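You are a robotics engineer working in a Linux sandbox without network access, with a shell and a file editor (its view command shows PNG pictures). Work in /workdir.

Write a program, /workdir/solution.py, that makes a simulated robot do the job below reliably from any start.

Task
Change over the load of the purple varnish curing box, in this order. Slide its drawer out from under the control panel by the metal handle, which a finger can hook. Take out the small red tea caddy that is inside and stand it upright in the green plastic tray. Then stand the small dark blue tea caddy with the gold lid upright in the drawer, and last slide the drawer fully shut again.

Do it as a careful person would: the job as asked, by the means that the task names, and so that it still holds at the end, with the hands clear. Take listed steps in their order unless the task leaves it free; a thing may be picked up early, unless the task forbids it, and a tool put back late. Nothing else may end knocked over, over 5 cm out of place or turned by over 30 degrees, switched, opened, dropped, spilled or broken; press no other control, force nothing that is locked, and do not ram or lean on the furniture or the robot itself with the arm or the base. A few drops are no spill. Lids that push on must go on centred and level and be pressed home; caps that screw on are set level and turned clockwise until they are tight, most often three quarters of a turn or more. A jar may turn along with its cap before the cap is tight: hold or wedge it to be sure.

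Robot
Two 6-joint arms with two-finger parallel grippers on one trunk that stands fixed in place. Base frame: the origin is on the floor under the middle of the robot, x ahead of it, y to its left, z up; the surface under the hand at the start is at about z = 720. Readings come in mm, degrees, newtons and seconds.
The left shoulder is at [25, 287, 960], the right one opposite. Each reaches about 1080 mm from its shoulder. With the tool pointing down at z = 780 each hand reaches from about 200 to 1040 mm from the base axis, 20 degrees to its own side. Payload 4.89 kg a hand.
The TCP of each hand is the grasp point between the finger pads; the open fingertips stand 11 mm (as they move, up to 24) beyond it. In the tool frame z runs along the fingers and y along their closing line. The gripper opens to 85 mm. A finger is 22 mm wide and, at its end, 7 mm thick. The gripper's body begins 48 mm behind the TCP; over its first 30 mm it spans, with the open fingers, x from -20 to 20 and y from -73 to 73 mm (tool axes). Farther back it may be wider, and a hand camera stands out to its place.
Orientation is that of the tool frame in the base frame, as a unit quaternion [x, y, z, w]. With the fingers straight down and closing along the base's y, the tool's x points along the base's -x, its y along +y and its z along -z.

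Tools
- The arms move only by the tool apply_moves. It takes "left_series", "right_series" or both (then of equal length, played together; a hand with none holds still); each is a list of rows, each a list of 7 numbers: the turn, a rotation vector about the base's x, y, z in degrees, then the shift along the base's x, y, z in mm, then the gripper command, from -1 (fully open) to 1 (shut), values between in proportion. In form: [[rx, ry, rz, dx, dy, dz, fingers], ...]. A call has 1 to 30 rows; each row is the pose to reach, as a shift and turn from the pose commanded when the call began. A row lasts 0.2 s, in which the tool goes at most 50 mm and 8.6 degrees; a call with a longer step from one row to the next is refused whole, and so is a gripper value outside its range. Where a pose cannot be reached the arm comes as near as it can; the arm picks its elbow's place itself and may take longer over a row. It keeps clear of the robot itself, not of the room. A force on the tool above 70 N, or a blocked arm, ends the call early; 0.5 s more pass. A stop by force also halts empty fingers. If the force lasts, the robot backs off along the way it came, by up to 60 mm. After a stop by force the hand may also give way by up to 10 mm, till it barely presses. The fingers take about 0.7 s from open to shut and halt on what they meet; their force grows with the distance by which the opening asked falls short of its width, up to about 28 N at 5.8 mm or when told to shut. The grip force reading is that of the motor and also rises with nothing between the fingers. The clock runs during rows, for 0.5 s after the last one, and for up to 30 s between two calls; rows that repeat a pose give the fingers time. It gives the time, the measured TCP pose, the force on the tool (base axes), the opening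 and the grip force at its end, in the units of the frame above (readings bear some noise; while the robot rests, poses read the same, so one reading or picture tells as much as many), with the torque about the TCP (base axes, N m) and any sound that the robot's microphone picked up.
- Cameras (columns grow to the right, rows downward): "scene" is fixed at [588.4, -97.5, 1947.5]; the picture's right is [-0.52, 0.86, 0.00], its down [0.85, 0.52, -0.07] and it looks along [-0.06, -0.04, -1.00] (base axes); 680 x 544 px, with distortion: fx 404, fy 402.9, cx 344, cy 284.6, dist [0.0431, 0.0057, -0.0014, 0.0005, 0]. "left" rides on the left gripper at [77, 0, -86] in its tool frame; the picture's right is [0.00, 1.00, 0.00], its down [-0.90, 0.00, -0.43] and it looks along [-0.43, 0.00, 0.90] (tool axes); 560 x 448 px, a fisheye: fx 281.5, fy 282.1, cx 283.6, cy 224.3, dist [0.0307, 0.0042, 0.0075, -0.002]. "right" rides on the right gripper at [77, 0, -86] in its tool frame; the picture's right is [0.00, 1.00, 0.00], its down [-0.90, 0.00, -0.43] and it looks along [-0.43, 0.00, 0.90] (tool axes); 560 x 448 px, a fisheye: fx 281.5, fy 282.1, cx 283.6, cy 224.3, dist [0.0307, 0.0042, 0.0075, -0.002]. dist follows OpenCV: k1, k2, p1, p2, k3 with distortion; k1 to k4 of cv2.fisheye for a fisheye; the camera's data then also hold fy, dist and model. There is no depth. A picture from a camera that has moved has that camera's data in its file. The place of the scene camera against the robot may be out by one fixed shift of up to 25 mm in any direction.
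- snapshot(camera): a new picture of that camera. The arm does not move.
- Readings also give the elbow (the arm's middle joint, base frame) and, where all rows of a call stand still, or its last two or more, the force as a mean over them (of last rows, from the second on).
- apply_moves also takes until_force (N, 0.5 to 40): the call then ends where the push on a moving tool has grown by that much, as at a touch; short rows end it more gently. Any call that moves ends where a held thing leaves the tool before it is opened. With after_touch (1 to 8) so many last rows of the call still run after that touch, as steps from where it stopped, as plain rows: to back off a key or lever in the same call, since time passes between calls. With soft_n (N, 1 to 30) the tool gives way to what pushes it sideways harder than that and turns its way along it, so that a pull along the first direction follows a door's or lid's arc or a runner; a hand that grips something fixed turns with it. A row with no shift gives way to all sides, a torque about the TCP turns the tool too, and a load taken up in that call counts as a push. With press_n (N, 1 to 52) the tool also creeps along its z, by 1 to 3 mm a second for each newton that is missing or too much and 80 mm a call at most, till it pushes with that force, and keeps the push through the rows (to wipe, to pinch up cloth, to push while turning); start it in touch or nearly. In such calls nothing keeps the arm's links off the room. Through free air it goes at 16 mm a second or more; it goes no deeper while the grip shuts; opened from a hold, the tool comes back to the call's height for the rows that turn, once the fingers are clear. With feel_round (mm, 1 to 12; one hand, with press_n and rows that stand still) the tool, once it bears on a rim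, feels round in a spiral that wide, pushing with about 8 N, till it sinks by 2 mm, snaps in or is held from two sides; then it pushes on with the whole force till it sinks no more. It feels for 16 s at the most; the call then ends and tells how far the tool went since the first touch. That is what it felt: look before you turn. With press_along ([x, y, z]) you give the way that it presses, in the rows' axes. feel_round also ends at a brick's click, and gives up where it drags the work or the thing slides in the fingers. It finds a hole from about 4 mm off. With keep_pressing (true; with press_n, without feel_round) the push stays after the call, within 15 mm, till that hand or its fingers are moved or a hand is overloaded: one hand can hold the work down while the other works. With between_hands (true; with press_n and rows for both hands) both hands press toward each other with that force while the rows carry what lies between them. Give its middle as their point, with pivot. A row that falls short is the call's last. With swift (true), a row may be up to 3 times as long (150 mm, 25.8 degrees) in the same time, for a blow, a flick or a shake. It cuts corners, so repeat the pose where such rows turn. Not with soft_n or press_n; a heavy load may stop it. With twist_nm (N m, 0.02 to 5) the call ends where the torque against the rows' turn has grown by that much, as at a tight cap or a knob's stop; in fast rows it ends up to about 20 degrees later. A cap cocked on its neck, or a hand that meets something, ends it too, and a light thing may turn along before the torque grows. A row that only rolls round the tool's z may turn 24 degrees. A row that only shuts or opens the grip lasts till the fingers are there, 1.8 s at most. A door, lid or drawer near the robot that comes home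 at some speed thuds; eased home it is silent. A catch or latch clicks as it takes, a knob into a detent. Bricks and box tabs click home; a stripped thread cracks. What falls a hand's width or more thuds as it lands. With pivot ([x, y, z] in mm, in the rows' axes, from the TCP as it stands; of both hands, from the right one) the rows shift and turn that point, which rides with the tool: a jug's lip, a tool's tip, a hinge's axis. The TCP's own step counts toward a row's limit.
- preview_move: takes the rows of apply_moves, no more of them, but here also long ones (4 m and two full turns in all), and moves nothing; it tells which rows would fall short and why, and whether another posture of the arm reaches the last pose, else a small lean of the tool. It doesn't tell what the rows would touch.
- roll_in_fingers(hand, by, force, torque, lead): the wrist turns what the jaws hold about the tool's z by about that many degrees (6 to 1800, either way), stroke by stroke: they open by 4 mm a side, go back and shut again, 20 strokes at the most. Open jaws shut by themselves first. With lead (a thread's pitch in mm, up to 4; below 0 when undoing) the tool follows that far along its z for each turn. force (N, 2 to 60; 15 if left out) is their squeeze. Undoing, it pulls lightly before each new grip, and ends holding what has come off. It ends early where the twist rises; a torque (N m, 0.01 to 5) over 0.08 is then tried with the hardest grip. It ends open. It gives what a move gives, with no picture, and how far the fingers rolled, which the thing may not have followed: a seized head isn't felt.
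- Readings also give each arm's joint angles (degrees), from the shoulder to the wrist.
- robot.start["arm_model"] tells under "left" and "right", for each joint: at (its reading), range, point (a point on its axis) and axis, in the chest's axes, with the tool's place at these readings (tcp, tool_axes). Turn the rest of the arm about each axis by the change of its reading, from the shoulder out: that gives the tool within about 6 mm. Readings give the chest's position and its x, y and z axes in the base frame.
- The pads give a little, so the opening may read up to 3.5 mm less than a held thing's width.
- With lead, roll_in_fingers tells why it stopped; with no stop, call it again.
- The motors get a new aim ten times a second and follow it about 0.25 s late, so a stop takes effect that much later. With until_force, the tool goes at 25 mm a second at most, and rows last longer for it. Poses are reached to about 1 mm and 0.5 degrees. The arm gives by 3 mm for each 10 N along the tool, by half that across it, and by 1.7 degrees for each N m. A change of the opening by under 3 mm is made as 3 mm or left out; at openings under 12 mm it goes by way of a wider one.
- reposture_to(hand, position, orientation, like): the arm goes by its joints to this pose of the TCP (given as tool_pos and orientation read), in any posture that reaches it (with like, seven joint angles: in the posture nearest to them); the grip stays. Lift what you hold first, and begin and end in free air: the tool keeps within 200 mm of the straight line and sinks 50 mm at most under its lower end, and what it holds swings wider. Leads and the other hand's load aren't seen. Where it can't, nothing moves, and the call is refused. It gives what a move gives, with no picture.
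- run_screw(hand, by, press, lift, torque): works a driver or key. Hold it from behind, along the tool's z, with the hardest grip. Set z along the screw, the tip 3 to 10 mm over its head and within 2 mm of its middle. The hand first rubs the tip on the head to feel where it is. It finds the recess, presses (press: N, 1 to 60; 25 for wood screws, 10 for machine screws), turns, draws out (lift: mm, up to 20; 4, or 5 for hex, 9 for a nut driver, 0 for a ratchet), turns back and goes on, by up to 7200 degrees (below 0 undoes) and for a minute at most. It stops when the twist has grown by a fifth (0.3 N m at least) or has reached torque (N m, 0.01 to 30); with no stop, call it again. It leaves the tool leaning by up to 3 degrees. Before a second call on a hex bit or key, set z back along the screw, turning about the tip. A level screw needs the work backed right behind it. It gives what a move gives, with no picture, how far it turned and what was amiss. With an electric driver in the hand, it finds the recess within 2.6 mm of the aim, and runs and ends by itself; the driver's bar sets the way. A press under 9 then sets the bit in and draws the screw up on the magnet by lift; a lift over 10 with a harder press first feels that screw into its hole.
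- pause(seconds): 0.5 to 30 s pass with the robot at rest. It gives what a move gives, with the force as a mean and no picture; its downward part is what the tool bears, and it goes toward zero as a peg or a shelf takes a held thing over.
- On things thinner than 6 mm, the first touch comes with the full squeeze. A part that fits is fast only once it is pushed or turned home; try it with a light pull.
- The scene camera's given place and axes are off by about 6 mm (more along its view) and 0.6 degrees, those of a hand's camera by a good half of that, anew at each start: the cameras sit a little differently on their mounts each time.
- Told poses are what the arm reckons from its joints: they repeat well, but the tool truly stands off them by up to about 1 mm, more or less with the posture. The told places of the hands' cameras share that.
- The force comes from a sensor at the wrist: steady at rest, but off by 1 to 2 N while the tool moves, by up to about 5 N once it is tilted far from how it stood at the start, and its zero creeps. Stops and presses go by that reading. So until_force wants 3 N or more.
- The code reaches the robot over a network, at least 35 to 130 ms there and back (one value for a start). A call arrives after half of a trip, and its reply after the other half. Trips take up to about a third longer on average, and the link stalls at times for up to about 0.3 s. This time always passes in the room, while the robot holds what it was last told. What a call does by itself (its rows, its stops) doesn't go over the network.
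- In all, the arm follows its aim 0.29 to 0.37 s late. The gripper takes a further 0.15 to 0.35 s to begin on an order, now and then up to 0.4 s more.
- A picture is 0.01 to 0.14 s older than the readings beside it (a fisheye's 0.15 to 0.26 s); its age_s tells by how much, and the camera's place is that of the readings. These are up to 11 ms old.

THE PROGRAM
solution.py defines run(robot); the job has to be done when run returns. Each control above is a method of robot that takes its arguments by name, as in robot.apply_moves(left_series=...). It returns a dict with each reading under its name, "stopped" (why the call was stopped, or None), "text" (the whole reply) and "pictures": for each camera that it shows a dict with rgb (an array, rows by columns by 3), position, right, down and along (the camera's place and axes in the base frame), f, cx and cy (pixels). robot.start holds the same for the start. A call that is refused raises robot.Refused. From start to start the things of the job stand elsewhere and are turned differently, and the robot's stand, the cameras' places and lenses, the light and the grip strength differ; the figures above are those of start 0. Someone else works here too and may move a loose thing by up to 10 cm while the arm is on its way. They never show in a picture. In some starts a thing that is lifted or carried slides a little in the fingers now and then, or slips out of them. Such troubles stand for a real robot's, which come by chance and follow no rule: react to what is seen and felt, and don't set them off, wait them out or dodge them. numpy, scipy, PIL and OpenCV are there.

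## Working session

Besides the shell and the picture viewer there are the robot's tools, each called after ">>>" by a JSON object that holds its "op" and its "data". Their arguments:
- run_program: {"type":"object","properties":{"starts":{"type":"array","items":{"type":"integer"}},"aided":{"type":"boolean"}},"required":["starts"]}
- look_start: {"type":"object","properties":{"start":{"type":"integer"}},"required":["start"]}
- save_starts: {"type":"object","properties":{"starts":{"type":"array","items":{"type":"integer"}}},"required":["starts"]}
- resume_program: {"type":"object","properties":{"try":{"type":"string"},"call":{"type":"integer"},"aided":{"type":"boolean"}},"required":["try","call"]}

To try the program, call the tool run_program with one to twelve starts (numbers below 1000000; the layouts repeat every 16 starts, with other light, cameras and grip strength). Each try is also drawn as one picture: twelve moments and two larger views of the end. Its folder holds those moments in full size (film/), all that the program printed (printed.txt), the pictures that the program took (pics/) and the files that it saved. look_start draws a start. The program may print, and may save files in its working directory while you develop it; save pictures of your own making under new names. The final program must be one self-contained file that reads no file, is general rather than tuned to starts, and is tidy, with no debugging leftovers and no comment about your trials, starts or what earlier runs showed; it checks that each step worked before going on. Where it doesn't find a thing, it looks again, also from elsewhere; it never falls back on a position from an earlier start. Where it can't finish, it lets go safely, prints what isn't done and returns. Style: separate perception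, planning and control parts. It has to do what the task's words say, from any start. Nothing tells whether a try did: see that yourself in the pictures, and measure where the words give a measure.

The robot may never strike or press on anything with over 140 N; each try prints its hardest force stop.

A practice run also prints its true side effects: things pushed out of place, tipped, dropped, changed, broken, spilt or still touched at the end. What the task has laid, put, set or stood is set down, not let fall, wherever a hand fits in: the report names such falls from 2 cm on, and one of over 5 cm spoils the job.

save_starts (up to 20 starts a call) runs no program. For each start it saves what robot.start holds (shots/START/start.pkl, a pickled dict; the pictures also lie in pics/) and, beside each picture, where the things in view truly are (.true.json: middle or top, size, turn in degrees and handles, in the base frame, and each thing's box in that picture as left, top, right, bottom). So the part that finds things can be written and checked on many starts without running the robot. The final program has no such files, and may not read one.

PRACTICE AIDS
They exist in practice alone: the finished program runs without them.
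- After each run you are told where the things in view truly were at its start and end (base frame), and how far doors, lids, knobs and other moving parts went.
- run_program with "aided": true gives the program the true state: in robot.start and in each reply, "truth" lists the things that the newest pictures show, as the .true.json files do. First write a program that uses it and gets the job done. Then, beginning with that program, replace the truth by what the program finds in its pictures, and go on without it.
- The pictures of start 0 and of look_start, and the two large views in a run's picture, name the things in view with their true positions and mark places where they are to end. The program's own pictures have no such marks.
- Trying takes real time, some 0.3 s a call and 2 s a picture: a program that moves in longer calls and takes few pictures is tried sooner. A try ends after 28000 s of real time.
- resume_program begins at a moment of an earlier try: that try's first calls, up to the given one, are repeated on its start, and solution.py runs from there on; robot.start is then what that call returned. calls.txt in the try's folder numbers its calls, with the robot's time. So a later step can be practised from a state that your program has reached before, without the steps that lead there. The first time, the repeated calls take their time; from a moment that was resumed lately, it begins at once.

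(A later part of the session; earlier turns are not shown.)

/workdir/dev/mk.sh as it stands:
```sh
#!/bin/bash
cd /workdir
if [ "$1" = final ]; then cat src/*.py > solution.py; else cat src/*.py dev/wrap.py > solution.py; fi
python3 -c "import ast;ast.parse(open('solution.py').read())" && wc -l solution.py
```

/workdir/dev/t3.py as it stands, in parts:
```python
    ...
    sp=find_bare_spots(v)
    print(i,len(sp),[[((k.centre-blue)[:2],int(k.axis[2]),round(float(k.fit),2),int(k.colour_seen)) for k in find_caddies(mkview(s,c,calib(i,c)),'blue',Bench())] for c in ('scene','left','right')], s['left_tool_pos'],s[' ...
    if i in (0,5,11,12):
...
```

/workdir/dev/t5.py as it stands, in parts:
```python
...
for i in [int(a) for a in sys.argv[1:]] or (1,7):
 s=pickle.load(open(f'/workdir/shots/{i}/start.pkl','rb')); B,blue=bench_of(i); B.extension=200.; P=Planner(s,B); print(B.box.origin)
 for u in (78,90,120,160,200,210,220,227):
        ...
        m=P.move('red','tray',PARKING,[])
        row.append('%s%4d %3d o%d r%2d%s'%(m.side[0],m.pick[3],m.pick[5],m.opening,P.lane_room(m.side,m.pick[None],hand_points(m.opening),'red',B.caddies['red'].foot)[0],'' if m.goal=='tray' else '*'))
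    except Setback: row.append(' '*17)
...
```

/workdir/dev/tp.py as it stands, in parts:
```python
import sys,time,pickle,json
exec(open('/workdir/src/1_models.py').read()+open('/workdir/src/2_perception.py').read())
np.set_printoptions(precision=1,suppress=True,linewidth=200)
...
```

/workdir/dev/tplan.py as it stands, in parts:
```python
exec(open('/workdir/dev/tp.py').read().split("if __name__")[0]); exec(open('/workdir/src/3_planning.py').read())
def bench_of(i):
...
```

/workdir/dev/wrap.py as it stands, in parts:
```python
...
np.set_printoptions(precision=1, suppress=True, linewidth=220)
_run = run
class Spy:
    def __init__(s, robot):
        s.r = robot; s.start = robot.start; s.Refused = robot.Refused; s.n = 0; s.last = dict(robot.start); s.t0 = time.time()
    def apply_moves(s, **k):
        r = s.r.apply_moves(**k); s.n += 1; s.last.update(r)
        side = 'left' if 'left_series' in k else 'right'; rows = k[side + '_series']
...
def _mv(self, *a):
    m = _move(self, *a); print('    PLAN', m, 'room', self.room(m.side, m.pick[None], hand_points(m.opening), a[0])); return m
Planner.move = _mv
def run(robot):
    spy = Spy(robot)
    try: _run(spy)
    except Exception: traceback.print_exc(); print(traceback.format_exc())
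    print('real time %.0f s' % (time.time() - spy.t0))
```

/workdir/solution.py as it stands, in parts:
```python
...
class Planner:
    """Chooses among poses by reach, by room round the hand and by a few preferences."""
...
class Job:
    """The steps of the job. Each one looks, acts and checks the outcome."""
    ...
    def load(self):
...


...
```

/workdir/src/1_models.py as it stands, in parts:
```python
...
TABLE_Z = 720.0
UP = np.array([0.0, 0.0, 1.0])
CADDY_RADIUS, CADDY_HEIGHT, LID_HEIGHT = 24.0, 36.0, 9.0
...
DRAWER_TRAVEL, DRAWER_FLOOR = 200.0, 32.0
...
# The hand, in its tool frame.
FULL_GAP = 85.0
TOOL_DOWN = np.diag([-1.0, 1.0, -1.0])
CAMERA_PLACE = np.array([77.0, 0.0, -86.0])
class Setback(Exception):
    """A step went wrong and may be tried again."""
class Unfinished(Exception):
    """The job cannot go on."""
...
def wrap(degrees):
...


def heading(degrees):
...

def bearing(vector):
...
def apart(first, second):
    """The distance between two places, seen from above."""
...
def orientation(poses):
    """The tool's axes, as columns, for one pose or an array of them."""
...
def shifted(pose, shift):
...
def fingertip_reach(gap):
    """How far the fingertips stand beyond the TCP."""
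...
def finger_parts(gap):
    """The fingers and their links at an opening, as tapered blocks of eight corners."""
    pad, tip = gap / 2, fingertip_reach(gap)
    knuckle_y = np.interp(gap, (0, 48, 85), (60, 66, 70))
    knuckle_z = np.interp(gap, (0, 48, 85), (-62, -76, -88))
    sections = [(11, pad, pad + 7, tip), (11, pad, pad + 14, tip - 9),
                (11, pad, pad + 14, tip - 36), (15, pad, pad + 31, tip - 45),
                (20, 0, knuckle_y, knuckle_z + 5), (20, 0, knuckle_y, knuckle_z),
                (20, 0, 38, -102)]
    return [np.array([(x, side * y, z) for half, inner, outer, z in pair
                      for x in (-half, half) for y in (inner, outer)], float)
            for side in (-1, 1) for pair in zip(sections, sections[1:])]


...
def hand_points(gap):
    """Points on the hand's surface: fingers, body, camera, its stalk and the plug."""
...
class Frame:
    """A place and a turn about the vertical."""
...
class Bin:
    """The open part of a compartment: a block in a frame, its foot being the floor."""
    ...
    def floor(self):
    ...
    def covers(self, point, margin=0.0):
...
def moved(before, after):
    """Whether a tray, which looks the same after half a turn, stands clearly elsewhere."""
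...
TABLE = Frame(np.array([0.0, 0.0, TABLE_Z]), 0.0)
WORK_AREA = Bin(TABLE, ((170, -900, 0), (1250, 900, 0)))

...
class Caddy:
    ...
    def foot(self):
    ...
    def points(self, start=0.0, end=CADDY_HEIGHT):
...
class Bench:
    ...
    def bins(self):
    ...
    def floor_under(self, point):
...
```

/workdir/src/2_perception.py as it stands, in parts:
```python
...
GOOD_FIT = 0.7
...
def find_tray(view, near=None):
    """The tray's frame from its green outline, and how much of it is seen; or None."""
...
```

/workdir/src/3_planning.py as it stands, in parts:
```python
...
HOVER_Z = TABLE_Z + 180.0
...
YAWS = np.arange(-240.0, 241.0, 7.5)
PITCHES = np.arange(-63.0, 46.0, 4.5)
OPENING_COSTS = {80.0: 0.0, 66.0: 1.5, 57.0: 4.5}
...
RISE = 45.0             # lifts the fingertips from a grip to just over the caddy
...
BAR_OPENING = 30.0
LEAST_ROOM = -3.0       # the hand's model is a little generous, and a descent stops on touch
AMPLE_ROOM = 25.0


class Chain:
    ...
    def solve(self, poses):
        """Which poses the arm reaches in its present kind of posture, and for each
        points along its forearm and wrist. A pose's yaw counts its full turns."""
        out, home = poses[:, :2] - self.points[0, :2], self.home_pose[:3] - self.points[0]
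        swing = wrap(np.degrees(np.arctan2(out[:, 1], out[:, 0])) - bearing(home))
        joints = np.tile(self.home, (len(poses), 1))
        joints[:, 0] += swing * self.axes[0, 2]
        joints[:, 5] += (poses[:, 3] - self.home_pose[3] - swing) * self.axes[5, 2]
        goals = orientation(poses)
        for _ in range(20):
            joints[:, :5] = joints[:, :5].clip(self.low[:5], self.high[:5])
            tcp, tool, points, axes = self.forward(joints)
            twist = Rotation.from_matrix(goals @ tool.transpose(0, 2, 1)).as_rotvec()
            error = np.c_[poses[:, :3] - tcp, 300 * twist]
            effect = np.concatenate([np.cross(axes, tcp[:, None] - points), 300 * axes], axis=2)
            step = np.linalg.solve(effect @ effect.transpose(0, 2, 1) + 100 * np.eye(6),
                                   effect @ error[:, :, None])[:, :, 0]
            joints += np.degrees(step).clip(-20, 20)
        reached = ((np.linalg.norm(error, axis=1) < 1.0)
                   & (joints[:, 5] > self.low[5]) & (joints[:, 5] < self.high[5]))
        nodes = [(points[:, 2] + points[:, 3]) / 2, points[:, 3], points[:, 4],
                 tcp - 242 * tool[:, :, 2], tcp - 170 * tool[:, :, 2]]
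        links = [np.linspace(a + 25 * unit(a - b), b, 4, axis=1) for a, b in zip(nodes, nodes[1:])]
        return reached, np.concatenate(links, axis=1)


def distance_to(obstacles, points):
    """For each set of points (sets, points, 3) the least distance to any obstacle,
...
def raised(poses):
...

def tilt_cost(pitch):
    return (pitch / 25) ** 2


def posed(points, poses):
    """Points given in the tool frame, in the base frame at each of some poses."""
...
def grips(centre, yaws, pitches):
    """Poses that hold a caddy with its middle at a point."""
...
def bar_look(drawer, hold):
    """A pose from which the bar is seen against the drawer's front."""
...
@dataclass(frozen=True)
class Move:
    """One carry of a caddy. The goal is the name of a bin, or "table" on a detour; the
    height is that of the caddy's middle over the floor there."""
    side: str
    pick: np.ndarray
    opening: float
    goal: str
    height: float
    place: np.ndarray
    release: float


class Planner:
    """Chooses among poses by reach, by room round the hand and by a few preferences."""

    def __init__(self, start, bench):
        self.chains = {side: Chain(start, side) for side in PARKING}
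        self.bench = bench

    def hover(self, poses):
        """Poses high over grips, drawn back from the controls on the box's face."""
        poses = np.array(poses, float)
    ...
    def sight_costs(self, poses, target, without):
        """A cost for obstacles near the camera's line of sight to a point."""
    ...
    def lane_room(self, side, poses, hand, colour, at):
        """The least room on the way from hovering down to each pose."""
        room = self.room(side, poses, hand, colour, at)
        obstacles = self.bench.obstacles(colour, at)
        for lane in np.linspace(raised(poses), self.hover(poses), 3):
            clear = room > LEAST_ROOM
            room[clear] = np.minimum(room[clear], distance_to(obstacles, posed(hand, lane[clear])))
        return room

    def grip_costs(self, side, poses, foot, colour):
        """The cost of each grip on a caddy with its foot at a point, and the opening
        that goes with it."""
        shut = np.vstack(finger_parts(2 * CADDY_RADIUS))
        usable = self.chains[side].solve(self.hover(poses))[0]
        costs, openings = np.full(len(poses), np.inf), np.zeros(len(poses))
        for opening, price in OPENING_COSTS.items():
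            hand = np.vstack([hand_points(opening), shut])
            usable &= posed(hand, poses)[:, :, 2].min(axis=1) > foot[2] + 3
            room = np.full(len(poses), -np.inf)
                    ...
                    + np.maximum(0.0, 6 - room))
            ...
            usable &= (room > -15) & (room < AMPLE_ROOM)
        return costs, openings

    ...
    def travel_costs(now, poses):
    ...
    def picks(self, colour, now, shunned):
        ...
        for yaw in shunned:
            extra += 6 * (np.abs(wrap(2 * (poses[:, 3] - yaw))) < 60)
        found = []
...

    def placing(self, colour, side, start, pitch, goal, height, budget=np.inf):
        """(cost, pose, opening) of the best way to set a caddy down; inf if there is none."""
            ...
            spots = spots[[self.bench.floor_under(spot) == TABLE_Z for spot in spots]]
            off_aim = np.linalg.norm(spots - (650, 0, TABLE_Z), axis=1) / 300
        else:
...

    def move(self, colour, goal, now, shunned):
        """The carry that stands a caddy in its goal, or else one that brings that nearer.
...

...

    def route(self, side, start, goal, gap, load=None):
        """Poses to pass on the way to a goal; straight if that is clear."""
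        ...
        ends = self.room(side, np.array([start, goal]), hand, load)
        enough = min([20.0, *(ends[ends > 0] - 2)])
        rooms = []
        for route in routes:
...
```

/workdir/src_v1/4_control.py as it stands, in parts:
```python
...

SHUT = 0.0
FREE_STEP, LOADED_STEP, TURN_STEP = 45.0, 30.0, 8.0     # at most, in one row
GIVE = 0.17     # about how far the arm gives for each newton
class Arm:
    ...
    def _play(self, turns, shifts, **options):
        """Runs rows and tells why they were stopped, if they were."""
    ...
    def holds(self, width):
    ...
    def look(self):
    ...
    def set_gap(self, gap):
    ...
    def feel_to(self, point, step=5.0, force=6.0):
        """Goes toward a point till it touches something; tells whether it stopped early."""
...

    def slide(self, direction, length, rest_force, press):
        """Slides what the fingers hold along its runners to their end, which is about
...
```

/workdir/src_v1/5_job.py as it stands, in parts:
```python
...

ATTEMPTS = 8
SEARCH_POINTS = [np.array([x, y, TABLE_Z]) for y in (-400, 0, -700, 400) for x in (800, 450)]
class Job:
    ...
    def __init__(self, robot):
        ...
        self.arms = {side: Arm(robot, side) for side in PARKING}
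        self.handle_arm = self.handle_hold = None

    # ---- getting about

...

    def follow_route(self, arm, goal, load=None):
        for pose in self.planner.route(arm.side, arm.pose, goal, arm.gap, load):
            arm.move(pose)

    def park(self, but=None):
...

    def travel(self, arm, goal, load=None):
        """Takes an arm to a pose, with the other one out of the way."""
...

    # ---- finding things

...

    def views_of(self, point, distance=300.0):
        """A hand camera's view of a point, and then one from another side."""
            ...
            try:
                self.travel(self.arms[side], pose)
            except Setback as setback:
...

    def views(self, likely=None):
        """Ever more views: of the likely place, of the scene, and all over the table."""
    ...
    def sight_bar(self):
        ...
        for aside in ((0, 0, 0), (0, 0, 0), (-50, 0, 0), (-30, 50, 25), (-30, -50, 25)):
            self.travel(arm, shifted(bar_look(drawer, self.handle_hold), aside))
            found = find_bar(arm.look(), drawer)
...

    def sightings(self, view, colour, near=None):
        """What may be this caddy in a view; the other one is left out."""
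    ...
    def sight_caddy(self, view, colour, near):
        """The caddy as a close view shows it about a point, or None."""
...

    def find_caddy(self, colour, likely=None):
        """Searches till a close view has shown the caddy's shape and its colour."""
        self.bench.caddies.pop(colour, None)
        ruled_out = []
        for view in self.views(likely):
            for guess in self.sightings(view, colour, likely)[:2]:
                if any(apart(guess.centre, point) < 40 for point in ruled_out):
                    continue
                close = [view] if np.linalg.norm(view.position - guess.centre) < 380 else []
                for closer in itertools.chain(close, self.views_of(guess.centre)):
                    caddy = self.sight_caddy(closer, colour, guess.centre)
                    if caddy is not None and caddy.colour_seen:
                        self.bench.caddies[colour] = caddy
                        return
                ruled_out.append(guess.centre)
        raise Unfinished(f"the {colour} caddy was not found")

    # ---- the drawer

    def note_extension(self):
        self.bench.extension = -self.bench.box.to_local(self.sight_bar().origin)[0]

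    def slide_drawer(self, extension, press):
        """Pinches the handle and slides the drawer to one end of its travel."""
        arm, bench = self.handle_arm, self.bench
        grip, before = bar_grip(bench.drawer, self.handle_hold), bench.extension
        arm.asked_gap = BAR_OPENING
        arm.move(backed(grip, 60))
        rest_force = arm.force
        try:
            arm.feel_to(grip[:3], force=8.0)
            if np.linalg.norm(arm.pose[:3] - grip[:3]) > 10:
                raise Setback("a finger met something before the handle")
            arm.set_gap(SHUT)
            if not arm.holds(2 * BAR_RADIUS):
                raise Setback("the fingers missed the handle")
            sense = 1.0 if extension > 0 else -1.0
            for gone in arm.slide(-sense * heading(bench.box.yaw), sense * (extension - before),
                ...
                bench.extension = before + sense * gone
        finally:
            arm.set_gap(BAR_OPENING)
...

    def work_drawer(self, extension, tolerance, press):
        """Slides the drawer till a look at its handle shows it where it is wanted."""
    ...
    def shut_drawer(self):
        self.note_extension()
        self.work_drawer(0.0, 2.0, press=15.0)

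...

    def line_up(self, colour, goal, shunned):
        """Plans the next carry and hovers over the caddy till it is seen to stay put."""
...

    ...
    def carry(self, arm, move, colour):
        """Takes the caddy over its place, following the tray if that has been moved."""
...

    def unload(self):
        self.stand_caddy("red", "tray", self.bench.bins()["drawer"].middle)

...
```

```bash
cd /workdir && python3 - <<'E'
def sub(f,a,b,n=1):
    s=open(f).read(); assert s.count(a)==n,(f,a,s.count(a)); open(f,'w').write(s.replace(a,b))
def between(f,a,b,new):
    s=open(f).read(); i=s.index(a); j=s.index(b,i) if b else len(s); open(f,'w').write(s[:i]+new+s[j:])
M='src/1_models.py'; P='src/2_perception.py'; L='src/3_planning.py'; C='src/4_control.py'; J='src/5_job.py'
sub(M,"FULL_GAP = 85.0\n","FULL_GAP, SHUT = 85.0, 0.0\n")
sub(M,"WORK_AREA = Bin(","TABLE_MIDDLE = np.array([650.0, 0.0, TABLE_Z])\nWORK_AREA = Bin(")
sub(C,"SHUT = 0.0\n","")
sub(L,'''        reached = ((np.linalg.norm(error, axis=1) < 1.0)
                   & (joints[:, 5] > self.low[5]) & (joints[:, 5] < self.high[5]))
        nodes = [(points[:, 2] + points[:, 3]) / 2, points[:, 3], points[:, 4],
                 tcp - 242 * tool[:, :, 2], tcp - 170 * tool[:, :, 2]]
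''','''        wrist = tcp - 242 * tool[:, :, 2]
        reached = ((np.linalg.norm(error, axis=1) < 1.0)
                   & (joints[:, 5] > self.low[5]) & (joints[:, 5] < self.high[5])
                   & (np.linalg.norm((wrist - self.points[0])[:, :2], axis=1) > 240))
        nodes = [(points[:, 2] + points[:, 3]) / 2, points[:, 3], points[:, 4], wrist,
                 tcp - 170 * tool[:, :, 2]]
''')
sub(L,'''LEAST_ROOM = -3.0       # the hand's model is a little generous, and a descent stops on touch
AMPLE_ROOM = 25.0
''','''LEAST_ROOM, AMPLE_ROOM = 0.0, 25.0
DRAG_LENGTH = 40.0
DRAG_COST = 24.0        # a caddy that is harder to take than this is first drawn into the open
''')
sub(L,'''    release: float

''','''    release: float


@dataclass(frozen=True)
class Drag:
    """A pull on a caddy's top with the shut fingertips, which leaves it on its floor."""
    side: str
    pick: np.ndarray
    shift: np.ndarray
    opening: float = SHUT

''')
sub(L,"spots - (650, 0, TABLE_Z), axis=1","spots - TABLE_MIDDLE, axis=1")
sub(L,'''            extra += 6 * (np.abs''','''            extra += 8 * (np.abs''')
between(L,'    def move(self, colour, goal','    def route(','''    def carry(self, colour, goal, picks):
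        """The carry that stands a caddy in its goal, or else one that brings that nearer.
        Pitching the hand by a right angle on the way turns the caddy by as much."""
        caddy = self.bench.caddies[colour]

        def righting(pose):
            return [0] if caddy.upright else [90 * round(heading(pose[3]) @ caddy.axis)]

        if caddy.upright or caddy.lying:
            stages = [(goal, CADDY_HEIGHT / 2, righting), ("table", CADDY_HEIGHT / 2, righting)]
        else:
            stages = [("table", CADDY_RADIUS, lambda pose: [90, -90])]
        stages.append(("table", caddy.half_height, lambda pose: [0]))
        for stage, height, turns in stages:
            best, least, known = None, np.inf, {}
            for cost, side, pick, opening in picks:
                for pitch in pick[5] + np.array(turns(pick)):
                    if cost >= least or not PITCHES[0] <= pitch <= PITCHES[-1]:
                        continue
                    if (side, pitch) not in known:
                        known[side, pitch] = self.placing(colour, side, pick, pitch, stage, height,
                                                          least - cost)
                    more, place, release = known[side, pitch]
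                    if cost + more < least:
                        best = Carry(side, pick, opening, stage, height, place, release)
                        least = cost + more
            if best is not None:
                return best
        return None

    def drag(self, colour, now):
        """The drag that takes a caddy farthest into the open, or None."""
        caddy = self.bench.caddies[colour]
        ways = np.array([heading(self.bench.box.yaw + yaw) for yaw in range(0, 360, 15)])
        ends = caddy.centre + DRAG_LENGTH * ways
        columns = np.linspace(ends, ends + (HOVER_Z - caddy.centre[2]) * UP, 6, axis=1)
        way = ways[np.argmax(distance_to(self.bench.obstacles(colour, caddy.foot), columns)
                             - 0.1 * np.linalg.norm(ends - TABLE_MIDDLE, axis=1))]
        touch = caddy.centre + caddy.half_height * UP - 5 * way
        poses = grips(touch, YAWS[::2] + self.bench.box.yaw, PITCHES[np.abs(PITCHES) <= 45])
        for pose, tool in zip(poses, orientation(poses)):
            lowest_edge = (-FINGER_HALF_WIDTH * np.sign(tool[2, 0]), 0, fingertip_reach(SHUT))
            pose[:3] = touch - tool @ lowest_edge
        best, least = None, np.inf
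        for side in self.chains:
            room = np.minimum(*(self.lane_room(side, end, hand_points(SHUT), colour, caddy.foot)
                                for end in (poses, shifted(poses, DRAG_LENGTH * way))))
            costs = (room_cost(room) + tilt_cost(poses[:, 5]) + self.travel_costs(now[side], poses)
                     + self.sight_costs(self.hover(poses), touch, colour))
            if costs.min() < least:
                best, least = Drag(side, poses[np.argmin(costs)], DRAG_LENGTH * way), costs.min()
        return best

    def move(self, colour, goal, now, shunned):
        """The next carry or drag on a caddy's way to its goal."""
        picks = self.picks(colour, now, shunned)
        move = (self.carry(colour, goal, [pick for pick in picks if pick[0] < DRAG_COST])
                or self.drag(colour, now) or self.carry(colour, goal, picks))
        if move is None:
            raise Setback(f"there is no clear way to take the {colour} caddy")
        return move

''')
sub(L,"class Move:\n    \"\"\"One carry of a caddy. The","class Carry:\n    \"\"\"A caddy's way through the air. The")
sub(L,'''def tilt_cost(pitch):
''','''def room_cost(room):
    cost = (np.maximum(0.0, AMPLE_ROOM - room) / 7) ** 2 + np.maximum(0.0, 6 - room)
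    return np.where(room > LEAST_ROOM, cost, np.inf)


def tilt_cost(pitch):
''')
sub(L,'''        room = self.room(side, poses, hand, colour, at)
        obstacles = self.bench.obstacles(colour, at)
''','''        room = self.room(side, poses, hand, colour, at)
        room[~self.chains[side].solve(self.hover(poses))[0]] = -np.inf
        obstacles = self.bench.obstacles(colour, at)
''')
between(L,"        usable = self.chains[side].solve(self.hover(poses))[0]\n","        return costs, openings",'''        usable = np.ones(len(poses), bool)
        costs, openings = np.full(len(poses), np.inf), np.zeros(len(poses))
        for opening, price in OPENING_COSTS.items():
            hand = np.vstack([hand_points(opening), shut])
            usable[usable] = posed(hand, poses[usable])[:, :, 2].min(axis=1) > foot[2] + 3
            room = np.full(len(poses), -np.inf)
            if usable.any():
                room[usable] = self.lane_room(side, poses[usable], hand, colour, foot)
            cost = price + tilt_cost(poses[:, 5]) + room_cost(room)
            openings[cost < costs] = opening
            costs = np.minimum(costs, cost)
            usable &= (room > -15) & (room < AMPLE_ROOM)
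''')
sub(M,"FULL_GAP, SHUT = 85.0, 0.0\n","FULL_GAP, SHUT = 85.0, 0.0\nFINGER_HALF_WIDTH = 11.0\n")
sub(M,'''    sections = [(11, pad, pad + 7, tip), (11, pad, pad + 14, tip - 9),
                (11, pad, pad + 14, tip - 36), (15, pad, pad + 31, tip - 45),
''','''    sections = [(FINGER_HALF_WIDTH, pad, pad + 7, tip), (FINGER_HALF_WIDTH, pad, pad + 14, tip - 9),
                (FINGER_HALF_WIDTH, pad, pad + 14, tip - 36), (15, pad, pad + 31, tip - 45),
''')
sub(L,"        enough = min([20.0, *(ends[ends > 0] - 2)])\n","        enough = min([20.0, *(ends[ends > -5] - 2)])\n")

sub(C,'''    def slide(self''','''    def drag(self, shift):
        """Presses lightly down on what is under the fingertips and draws it along."""
        shifts = np.vstack([np.zeros((5, 3)), np.linspace(0 * shift, shift, 20)])
        self._play(np.zeros_like(shifts), shifts, press_n=5.0, press_along=[0, 0, -1])

    def slide(self''')

between(J,'    def travel(self','    # ---- finding things','''    def travel(self, arm, goal, gap, load=None):
        """Takes an arm to a pose, with the other one out of the way. The fingers close
        to the gap on the way, but open to it only on arrival."""
        self.park(but=arm)
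        arm.asked_gap = min(arm.asked_gap, gap)
        self.follow_route(arm, goal, load)
        if arm.asked_gap < gap:
            arm.set_gap(gap)

    def rise(self, arm):
        """Leaves a grip, or the way down to one, by the planned lane."""
        if arm.pose[2] < self.bench.floor_under(arm.pose[:3]) + RISE + CADDY_RADIUS:
            arm.move(raised(arm.pose))
        if arm.pose[2] < HOVER_Z - 5:
            arm.move(self.planner.hover(arm.pose))

''')
sub(J,"self.planner.route(arm.side, arm.pose, goal, arm.gap, load):","self.planner.route(arm.side, arm.pose, goal, gap, load):")
sub(J,"    def follow_route(self, arm, goal, load=None):\n","    def follow_route(self, arm, goal, load=None):\n        gap = arm.gap if load else arm.asked_gap\n")
sub(J,"self.travel(self.arms[side], pose)","self.travel(self.arms[side], pose, FULL_GAP)")
sub(J,"shifted(bar_look(drawer, self.handle_hold), aside))","shifted(bar_look(drawer, self.handle_hold), aside), FULL_GAP)")
between(J,'    def find_caddy(self','    # ---- the drawer','''    def find_caddy(self, colour, likely=None):
        """Searches till a close view has shown the caddy's shape, and some view its colour."""
        self.bench.caddies.pop(colour, None)
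        ruled_out = []
        for view in self.views(likely):
            for guess in self.sightings(view, colour, likely)[:2]:
                coloured = guess.colour_seen and guess.fit > GOOD_FIT
                if not coloured and any(apart(guess.centre, point) < 40 for point in ruled_out):
                    continue
                close = [view] if np.linalg.norm(view.position - guess.centre) < 380 else []
                for closer in itertools.chain(close, self.views_of(guess.centre)):
                    caddy = self.sight_caddy(closer, colour, guess.centre)
                    if caddy is not None and (caddy.colour_seen or coloured):
                        self.bench.caddies[colour] = caddy
                        return
                ruled_out.append(guess.centre)
        raise Unfinished(f"the {colour} caddy was not found")

    def resight_caddy(self, arm, colour):
        """Looks at the caddy again and tells how far it now is from where it was seen."""
        last = self.bench.caddies[colour]
        caddy = self.sight_caddy(arm.look(), colour, last.centre)
        if caddy is None:
            raise Setback(f"the {colour} caddy does not show where it was")
        self.bench.caddies[colour] = caddy
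        return caddy.centre - last.centre

    def resight_tray(self, view):
        """Tells whether a view shows that the tray has been moved, and notes its place."""
        tray, _ = find_tray(view, self.bench.tray) or (None, 0.0)
        if tray is None or not moved(self.bench.tray, tray):
            return False
        self.bench.tray = tray
        return True

''')
between(J,'            sense = 1.0 if extension','        finally:','''            start, sense = arm.pose[:3], 1.0 if extension > 0 else -1.0
            for gone in arm.slide(-sense * heading(bench.box.yaw), sense * (extension - before),
                                  rest_force, press):
                bench.extension = before + sense * gone
            if apart(start, arm.pose) > DRAWER_TRAVEL / 2:
                bench.box = Frame(bench.box.origin, bearing(sense * (start - arm.pose[:3])))
''')
sub(J,"self.work_drawer(0.0, 2.0, press=15.0)","self.work_drawer(0.0, 2.5, press=15.0)")
between(J,'    def line_up(self','    def unload(self','''    def line_up(self, colour, goal):
        """Plans the next move and hovers over the caddy till it is seen to stay put."""
        move = self.planner.move(colour, goal, self.poses(), self.shunned)
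        for _ in range(ATTEMPTS):
            arm = self.arms[move.side]
            self.travel(arm, self.planner.hover(move.pick), move.opening)
            self.resight_caddy(arm, colour)
            move = self.planner.move(colour, goal, self.poses(), self.shunned)
            hover = self.planner.hover(move.pick)
            if move.side == arm.side and np.abs(hover - arm.pose).max() < 16:
                self.travel(arm, hover, move.opening)
                return move
        raise Setback(f"the {colour} caddy keeps moving")

    def descend(self, arm, pose, colour, slack=5.0):
        """Feels its way down to a pose by the caddy."""
        arm.feel_to(pose[:3])
        if arm.pose[2] > pose[2] + slack:
            self.shunned.append(pose[3])
            raise Setback(f"the hand met something over the {colour} caddy")

    def drag(self, arm, move, colour):
        self.descend(arm, raised(move.pick), colour)
        self.descend(arm, shifted(move.pick, 3 * UP), colour)
        arm.drag(move.shift)
        self.rise(arm)
        caddy = self.bench.caddies[colour]
        self.bench.caddies[colour] = replace(caddy, centre=caddy.centre + move.shift)
        self.resight_caddy(arm, colour)

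    def pick_up(self, arm, move, colour):
        self.descend(arm, raised(move.pick), colour)
        shift = self.resight_caddy(arm, colour)
        if np.linalg.norm(shift) > 7:
            raise Setback(f"the {colour} caddy has been moved")
        arm.move(shifted(raised(move.pick), shift))
        self.descend(arm, shifted(move.pick, shift), colour, slack=12.0)
        arm.set_gap(SHUT)
        if not arm.holds(2 * CADDY_RADIUS):
            arm.set_gap(move.opening)
            raise Setback(f"the fingers missed the {colour} caddy")
        self.rise(arm)

    def lower(self, arm, place, colour):
        """Lowers the held caddy till something bears it; tells whether that is the floor."""
        touched = (arm.feel_to(raised(place)[:3], force=5.0)
                   or arm.feel_to(place[:3] + 15 * UP, step=4.0, force=5.0)
                   or arm.feel_to(place[:3] - 12 * UP, step=2.0, force=5.0))
        if not arm.holds(2 * CADDY_RADIUS):
            raise Setback(f"the {colour} caddy slipped from the fingers")
        return touched and arm.pose[2] < place[2] + 30

    def deliver(self, arm, move, colour):
        """Sets the held caddy down at its goal, following the tray if that is moved."""
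        place, release = move.place, move.release
        for _ in range(ATTEMPTS // 2):
            self.travel(arm, self.planner.hover(place), SHUT, colour)
            if move.goal == "tray" and self.resight_tray(arm.look()):
                _, place, release = self.planner.placing(colour, arm.side, arm.pose, place[5],
                                                         move.goal, move.height)
                if place is None:
                    break
                continue
            if self.lower(arm, place, colour):
                arm.set_gap(release)
                self.rise(arm)
                return
            self.rise(arm)
        raise Setback(f"the {colour} caddy found no clear place in the {move.goal}")

    def recover(self, arm, move, colour):
        """Clears a hand after a setback; a caddy still in it goes back to where it was."""
        self.rise(arm)
        if arm.holds(2 * CADDY_RADIUS):
            self.travel(arm, self.planner.hover(move.pick), SHUT, colour)
            self.lower(arm, move.pick, colour)
            arm.set_gap(move.opening)
            self.rise(arm)

    def check_under(self, arm, colour):
        """Finds a caddy that the hand has just left, and the tray as it now stands."""
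        below = np.r_[arm.pose[:2], self.bench.floor_under(arm.pose[:3]) + CADDY_RADIUS]
        view = arm.look()
        caddy = self.sight_caddy(view, colour, below)
        if self.bench.bins()["tray"].covers(below) and self.resight_tray(view) or caddy is None:
            self.find_caddy(colour, below)
        else:
            self.bench.caddies[colour] = caddy

    def stand_caddy(self, colour, goal, likely=None):
        """Stands a caddy upright in a bin, finding it anew after each setback. Only a
        caddy that was set down there counts, not one that fell in."""
        self.shunned = []
        self.find_caddy(colour, likely)
        for _ in range(ATTEMPTS):
            move = None
            try:
                move = self.line_up(colour, goal)
                arm = self.arms[move.side]
                if isinstance(move, Drag):
                    self.drag(arm, move, colour)
                    continue
                self.pick_up(arm, move, colour)
                self.deliver(arm, move, colour)
            except Setback as setback:
                print(f"Setback: {setback}.")
                if move is None:
                    self.find_caddy(colour, self.bench.caddies[colour].centre)
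                else:
                    self.recover(arm, move, colour)
                    self.check_under(arm, colour)
                continue
            self.check_under(arm, colour)
            caddy = self.bench.caddies[colour]
            if caddy.upright and self.bench.bins()[goal].covers(caddy.centre, CADDY_RADIUS - 8):
                return
        raise Unfinished(f"the {colour} caddy could not be stood in the {goal}")

''')
sub(J,"        self.handle_arm = self.handle_hold = None\n","        self.handle_arm = self.handle_hold = None\n        self.shunned = []       # yaws at which the hand has met something\n")
sub(J,"ATTEMPTS = 8","ATTEMPTS = 10")
sub('dev/wrap.py',"print('    PLAN', m, 'room', self.room(m.side, m.pick[None], hand_points(m.opening), a[0]))","print('    PLAN', m, 'room', self.lane_room(m.side, m.pick[None], hand_points(m.opening), a[0], self.bench.caddies[a[0]].foot))")
E
sed -i "s/'' if m.goal=='tray' else '\*'/'D' if isinstance(m,Drag) else ' ' if m.goal=='tray' else '*'/; s/o%d r/o%2d r/" dev/t5.py
python3 dev/t5.py 1 > /tmp/a & python3 dev/t5.py 7 > /tmp/b; wait; cat /tmp/a /tmp/b
```

```text
[989.  50. 720.]
 78 r 180  -9 o 0 r 7D | r 180  -9 o 0 r12D | r 180  -9 o 0 r13D | r 180  -9 o 0 r12D | l-180   0 o80 r 9  | l   0   4 o 0 r16D | l   0   4 o 0 r15D | l   0   4 o 0 r12D | l   0   0 o 0 r 7D 2.0s
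 90 r-135  -9 o 0 r 7D | r   0   9 o 0 r11D | r  15   9 o 0 r14D | r   0  13 o 0 r20D | l   0   0 o80 r20  | l   0   4 o 0 r24D | l   0   0 o 0 r15D | l   0   0 o 0 r12D | l 135  -4 o 0 r 9D 2.3s
120 r-105 -13 o 0 r 8D | r -90 -13 o57 r 4  | r -90 -18 o57 r 3  | r -82 -27 o66 r 3  | l   0   9 o80 r18  | l  60  -4 o57 r 6  | l  90   0 o57 r 5  | l  90   0 o57 r 5  | l  90   0 o57 r 5  1.9s
160 l 105 -40 o80 r 5  | l 105 -40 o80 r13  | l 112 -36 o80 r16  | l 127 -27 o80 r16  | l -52  18 o80 r19  | l-127 -27 o80 r16  | l-120 -31 o80 r10  | l-120 -27 o66 r 3  | l 120 -13 o 0 r 6D 2.0s
200 r   0  22 o 0 r 5D | l 127 -40 o66 r 0  | l 127 -45 o66 r 6  | l 142 -40 o66 r12  | l -22  22 o80 r15  | l  37  36 o66 r10  | l  45  36 o57 r 6  | l  52  45 o66 r 1  | l   0  22 o 0 r 4D 2.4s
210 r   0  27 o 0 r 4D | r   0  27 o 0 r 7D | l 135 -45 o66 r 5  | l -37  36 o66 r 7  | l -15  27 o80 r14  | l  37  36 o66 r 7  | l  45  45 o66 r 5  | l-150 -45 o 0 r 9D | l   0  27 o 0 r 4D 1.8s
220 r   0  31 o 0 r 2D | r   0  31 o 0 r 5D | l -37  45 o57 r 3  | l -30  40 o57 r 5  | l   0  31 o80 r14  | l  30  36 o57 r 5  | l  37  45 o57 r 3  | l   0  31 o 0 r 3D | l   0  31 o 0 r 2D 1.7s
227 r   0  31 o 0 r 0D | r   0  36 o 0 r 1D | r 180 -45 o 0 r 3D | l -30  45 o66 r 1  | l   0  36 o80 r15  | l  22  40 o57 r 4  | l   0  36 o 0 r 1D | l   0  36 o 0 r 1D | l   0  36 o 0 r 0D 1.7s
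[889.   0. 720.]
 78 r 180   0 o 0 r 7D | r 180  -4 o 0 r12D | r 180  -4 o 0 r15D | r 180  -4 o 0 r16D | l   0  -4 o80 r12  | l-180  -4 o 0 r16D | l-180  -4 o 0 r15D | l-180  -4 o 0 r12D | l-180   0 o 0 r 7D 2.9s
 90 r-135  -4 o 0 r 9D | r   0   0 o 0 r12D | r   0   0 o 0 r15D | r  30 -18 o57 r 1  | l   0  -4 o80 r24  | l -30 -18 o57 r 1  | l   0   0 o 0 r15D | l   0   0 o 0 r12D | l 135  -4 o 0 r 9D 3.1s
120 r -90   0 o57 r 5  | r  67 -22 o66 r 7  | r  60 -18 o66 r 8  | r  52 -18 o66 r13  | l   0   0 o80 r30  | l -52 -18 o66 r13  | l -60 -18 o66 r 8  | l -67 -22 o66 r 7  | l  90   0 o57 r 5  3.3s
160 r -90   0 o66 r 9  | r -75  13 o66 r11  | r -67  18 o66 r15  | r -60  18 o80 r15  | l   0   4 o80 r21  | l  60  18 o80 r15  | l  67  18 o66 r15  | l-105 -31 o80 r11  | l -97 -31 o66 r 7  3.7s
200 r   0  22 o 0 r 5D | r 120 -54 o57 r 6  | r 127 -45 o66 r 6  | r 142 -40 o66 r12  | l -22  22 o80 r15  | l  37  36 o66 r10  | l-127 -45 o66 r 6  | l-127 -36 o66 r 0  | l   0  22 o 0 r 4D 4.3s
210 r   0  27 o 0 r 4D | r 127 -49 o66 r 1  | r 135 -45 o66 r 5  | r -37  36 o66 r 7  | l -15  27 o80 r14  | l  37  36 o66 r 7  | l  45  45 o66 r 5  | l-127 -49 o66 r 1  | l   0  27 o 0 r 4D 2.9s
220 r -15  31 o 0 r 4D | r -15  31 o 0 r 5D | r -37  45 o57 r 3  | r -30  36 o57 r 5  | l   0  31 o80 r14  | l  30  36 o57 r 5  | l  37  45 o57 r 3  | l   0  31 o 0 r 3D | l   0  31 o 0 r 2D 3.1s
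227 r   0  31 o 0 r 0D | r   0  36 o 0 r 1D | l-180 -45 o 0 r 3D | r -22  40 o57 r 4  | l   0  36 o80 r15  | l  22  40 o57 r 4  | l   0  36 o 0 r 1D | l   0  36 o 0 r 1D | l   0  36 o 0 r 0D 2.7s
```

```bash
cd /workdir && cat > dev/scen.py <<'E'

# ---------------- dev scenarios
SCEN = SCEN_TABLE
def _scenario(robot):
    key = tuple(robot.start['left_tool_pos'])
    names = SCEN.get(key, '').split()
    print('SCENARIO', names)
    if 'drag' in names:
        seen = set(); mv = Planner.move
        def move(self, colour, goal, now, shunned):
            if colour in seen: return mv(self, colour, goal, now, shunned)
            m = self.drag(colour, now); print('    FORCED', m); return m
        Planner.move = move
        dg = Job.drag
        def drag(self, arm, m, colour):
            seen.add(colour); dg(self, arm, m, colour)
        Job.drag = drag
    for name in names:
        if name.startswith('drop'):
            _, col, pitch, dx, dy = name.split(':')
            def make(col=col, pitch=float(pitch), dx=float(dx), dy=float(dy)):
                done = []; lw = Job.lower
                def lower(self, arm, place, colour):
                    if colour == col and not done:
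                        done.append(1); p = arm.pose.copy(); p[0] += dx; p[1] += dy; p[5] += pitch
                        arm.move(p); arm.set_gap(70.); arm.set_gap(SHUT); raise Setback('fake drop')
                    return lw(self, arm, place, colour)
                Job.lower = lower
            make()
        if name.startswith('flip'):
            col = name.split(':')[1]; count = []; fc = globals()['find_caddies']; dl = Job.deliver
            def find(view, colour, bench):
                out = fc(view, colour, bench)
                return [replace(c, axis=-c.axis) for c in out] if colour == col and len(count) < 2 else out
            def deliver(self, arm, m, colour):
                dl(self, arm, m, colour)
                if colour == col: count.append(1)
            globals()['find_caddies'] = find; Job.deliver = deliver
_run2 = run
def run(robot):
    _scenario(robot); _run2(robot)
E
cat > dev/mks.py <<'E'
import sys,pickle,subprocess
subprocess.run(['/workdir/dev/mk.sh'])
T={}
for a in sys.argv[1:]:
    i,n=a.split('=')
    T[tuple(pickle.load(open(f'/workdir/shots/{i}/start.pkl','rb'))['left_tool_pos'])]=n.replace(',',' ')
open('/workdir/solution.py','a').write(open('/workdir/dev/scen.py').read().replace('SCEN_TABLE',repr(T)))
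print(T)
E
sed -i "s/^    print('real time/    print('\\\\n' * 3 + '.' * 2500); print('real time/" dev/wrap.py; tail -3 dev/wrap.py
python3 dev/mks.py 3=drag 0=drag 1=drop:red:-60:0:0 7=drop:blue:40:0:-140 2=flip:blue 11=flip:red
```

```text
    try: _run(spy)
    except Exception: traceback.print_exc(); print(traceback.format_exc())
    print('\n' * 3 + '.' * 2500); print('real time %.0f s' % (time.time() - spy.t0))
1517 solution.py
{(532.0, 177.3, 1003.1): 'drag', (538.6, 155.8, 1012.1): 'drag', (537.7, 159.2, 1041.3): 'drop:red:-60:0:0', (550.4, 107.2, 991.1): 'drop:blue:40:0:-140', (562.6, 213.2, 1038.4): 'flip:blue', (538.8, 154.3, 1024.5): 'flip:red'}
```

```bash
cd /workdir && python3 - <<'E'
s=open('dev/wrap.py').read()
s=s.replace("print('\\n' * 3 + '.' * 2500); ","")
s=s.replace("_run = run\n","""_run = run
import builtins
def print(*a, **k):
    with open('log.txt', 'a') as f: builtins.print(*a, file=f, **k)
    if str(a[0]).startswith(('Setback', 'Stopped', 'Leaving', 'The arms', 'Traceback', 'Done: shut')): builtins.print(*a, **k)
""")
open('dev/wrap.py','w').write(s)
E
python3 dev/mks.py 3=drag 0=drag 1=drop:red:-60:0:0 7=drop:blue:40:0:-140 2=flip:blue 11=flip:red
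```

```text
1521 solution.py
{(532.0, 177.3, 1003.1): 'drag', (538.6, 155.8, 1012.1): 'drag', (537.7, 159.2, 1041.3): 'drop:red:-60:0:0', (550.4, 107.2, 991.1): 'drop:blue:40:0:-140', (562.6, 213.2, 1038.4): 'flip:blue', (538.8, 154.3, 1024.5): 'flip:red'}
```

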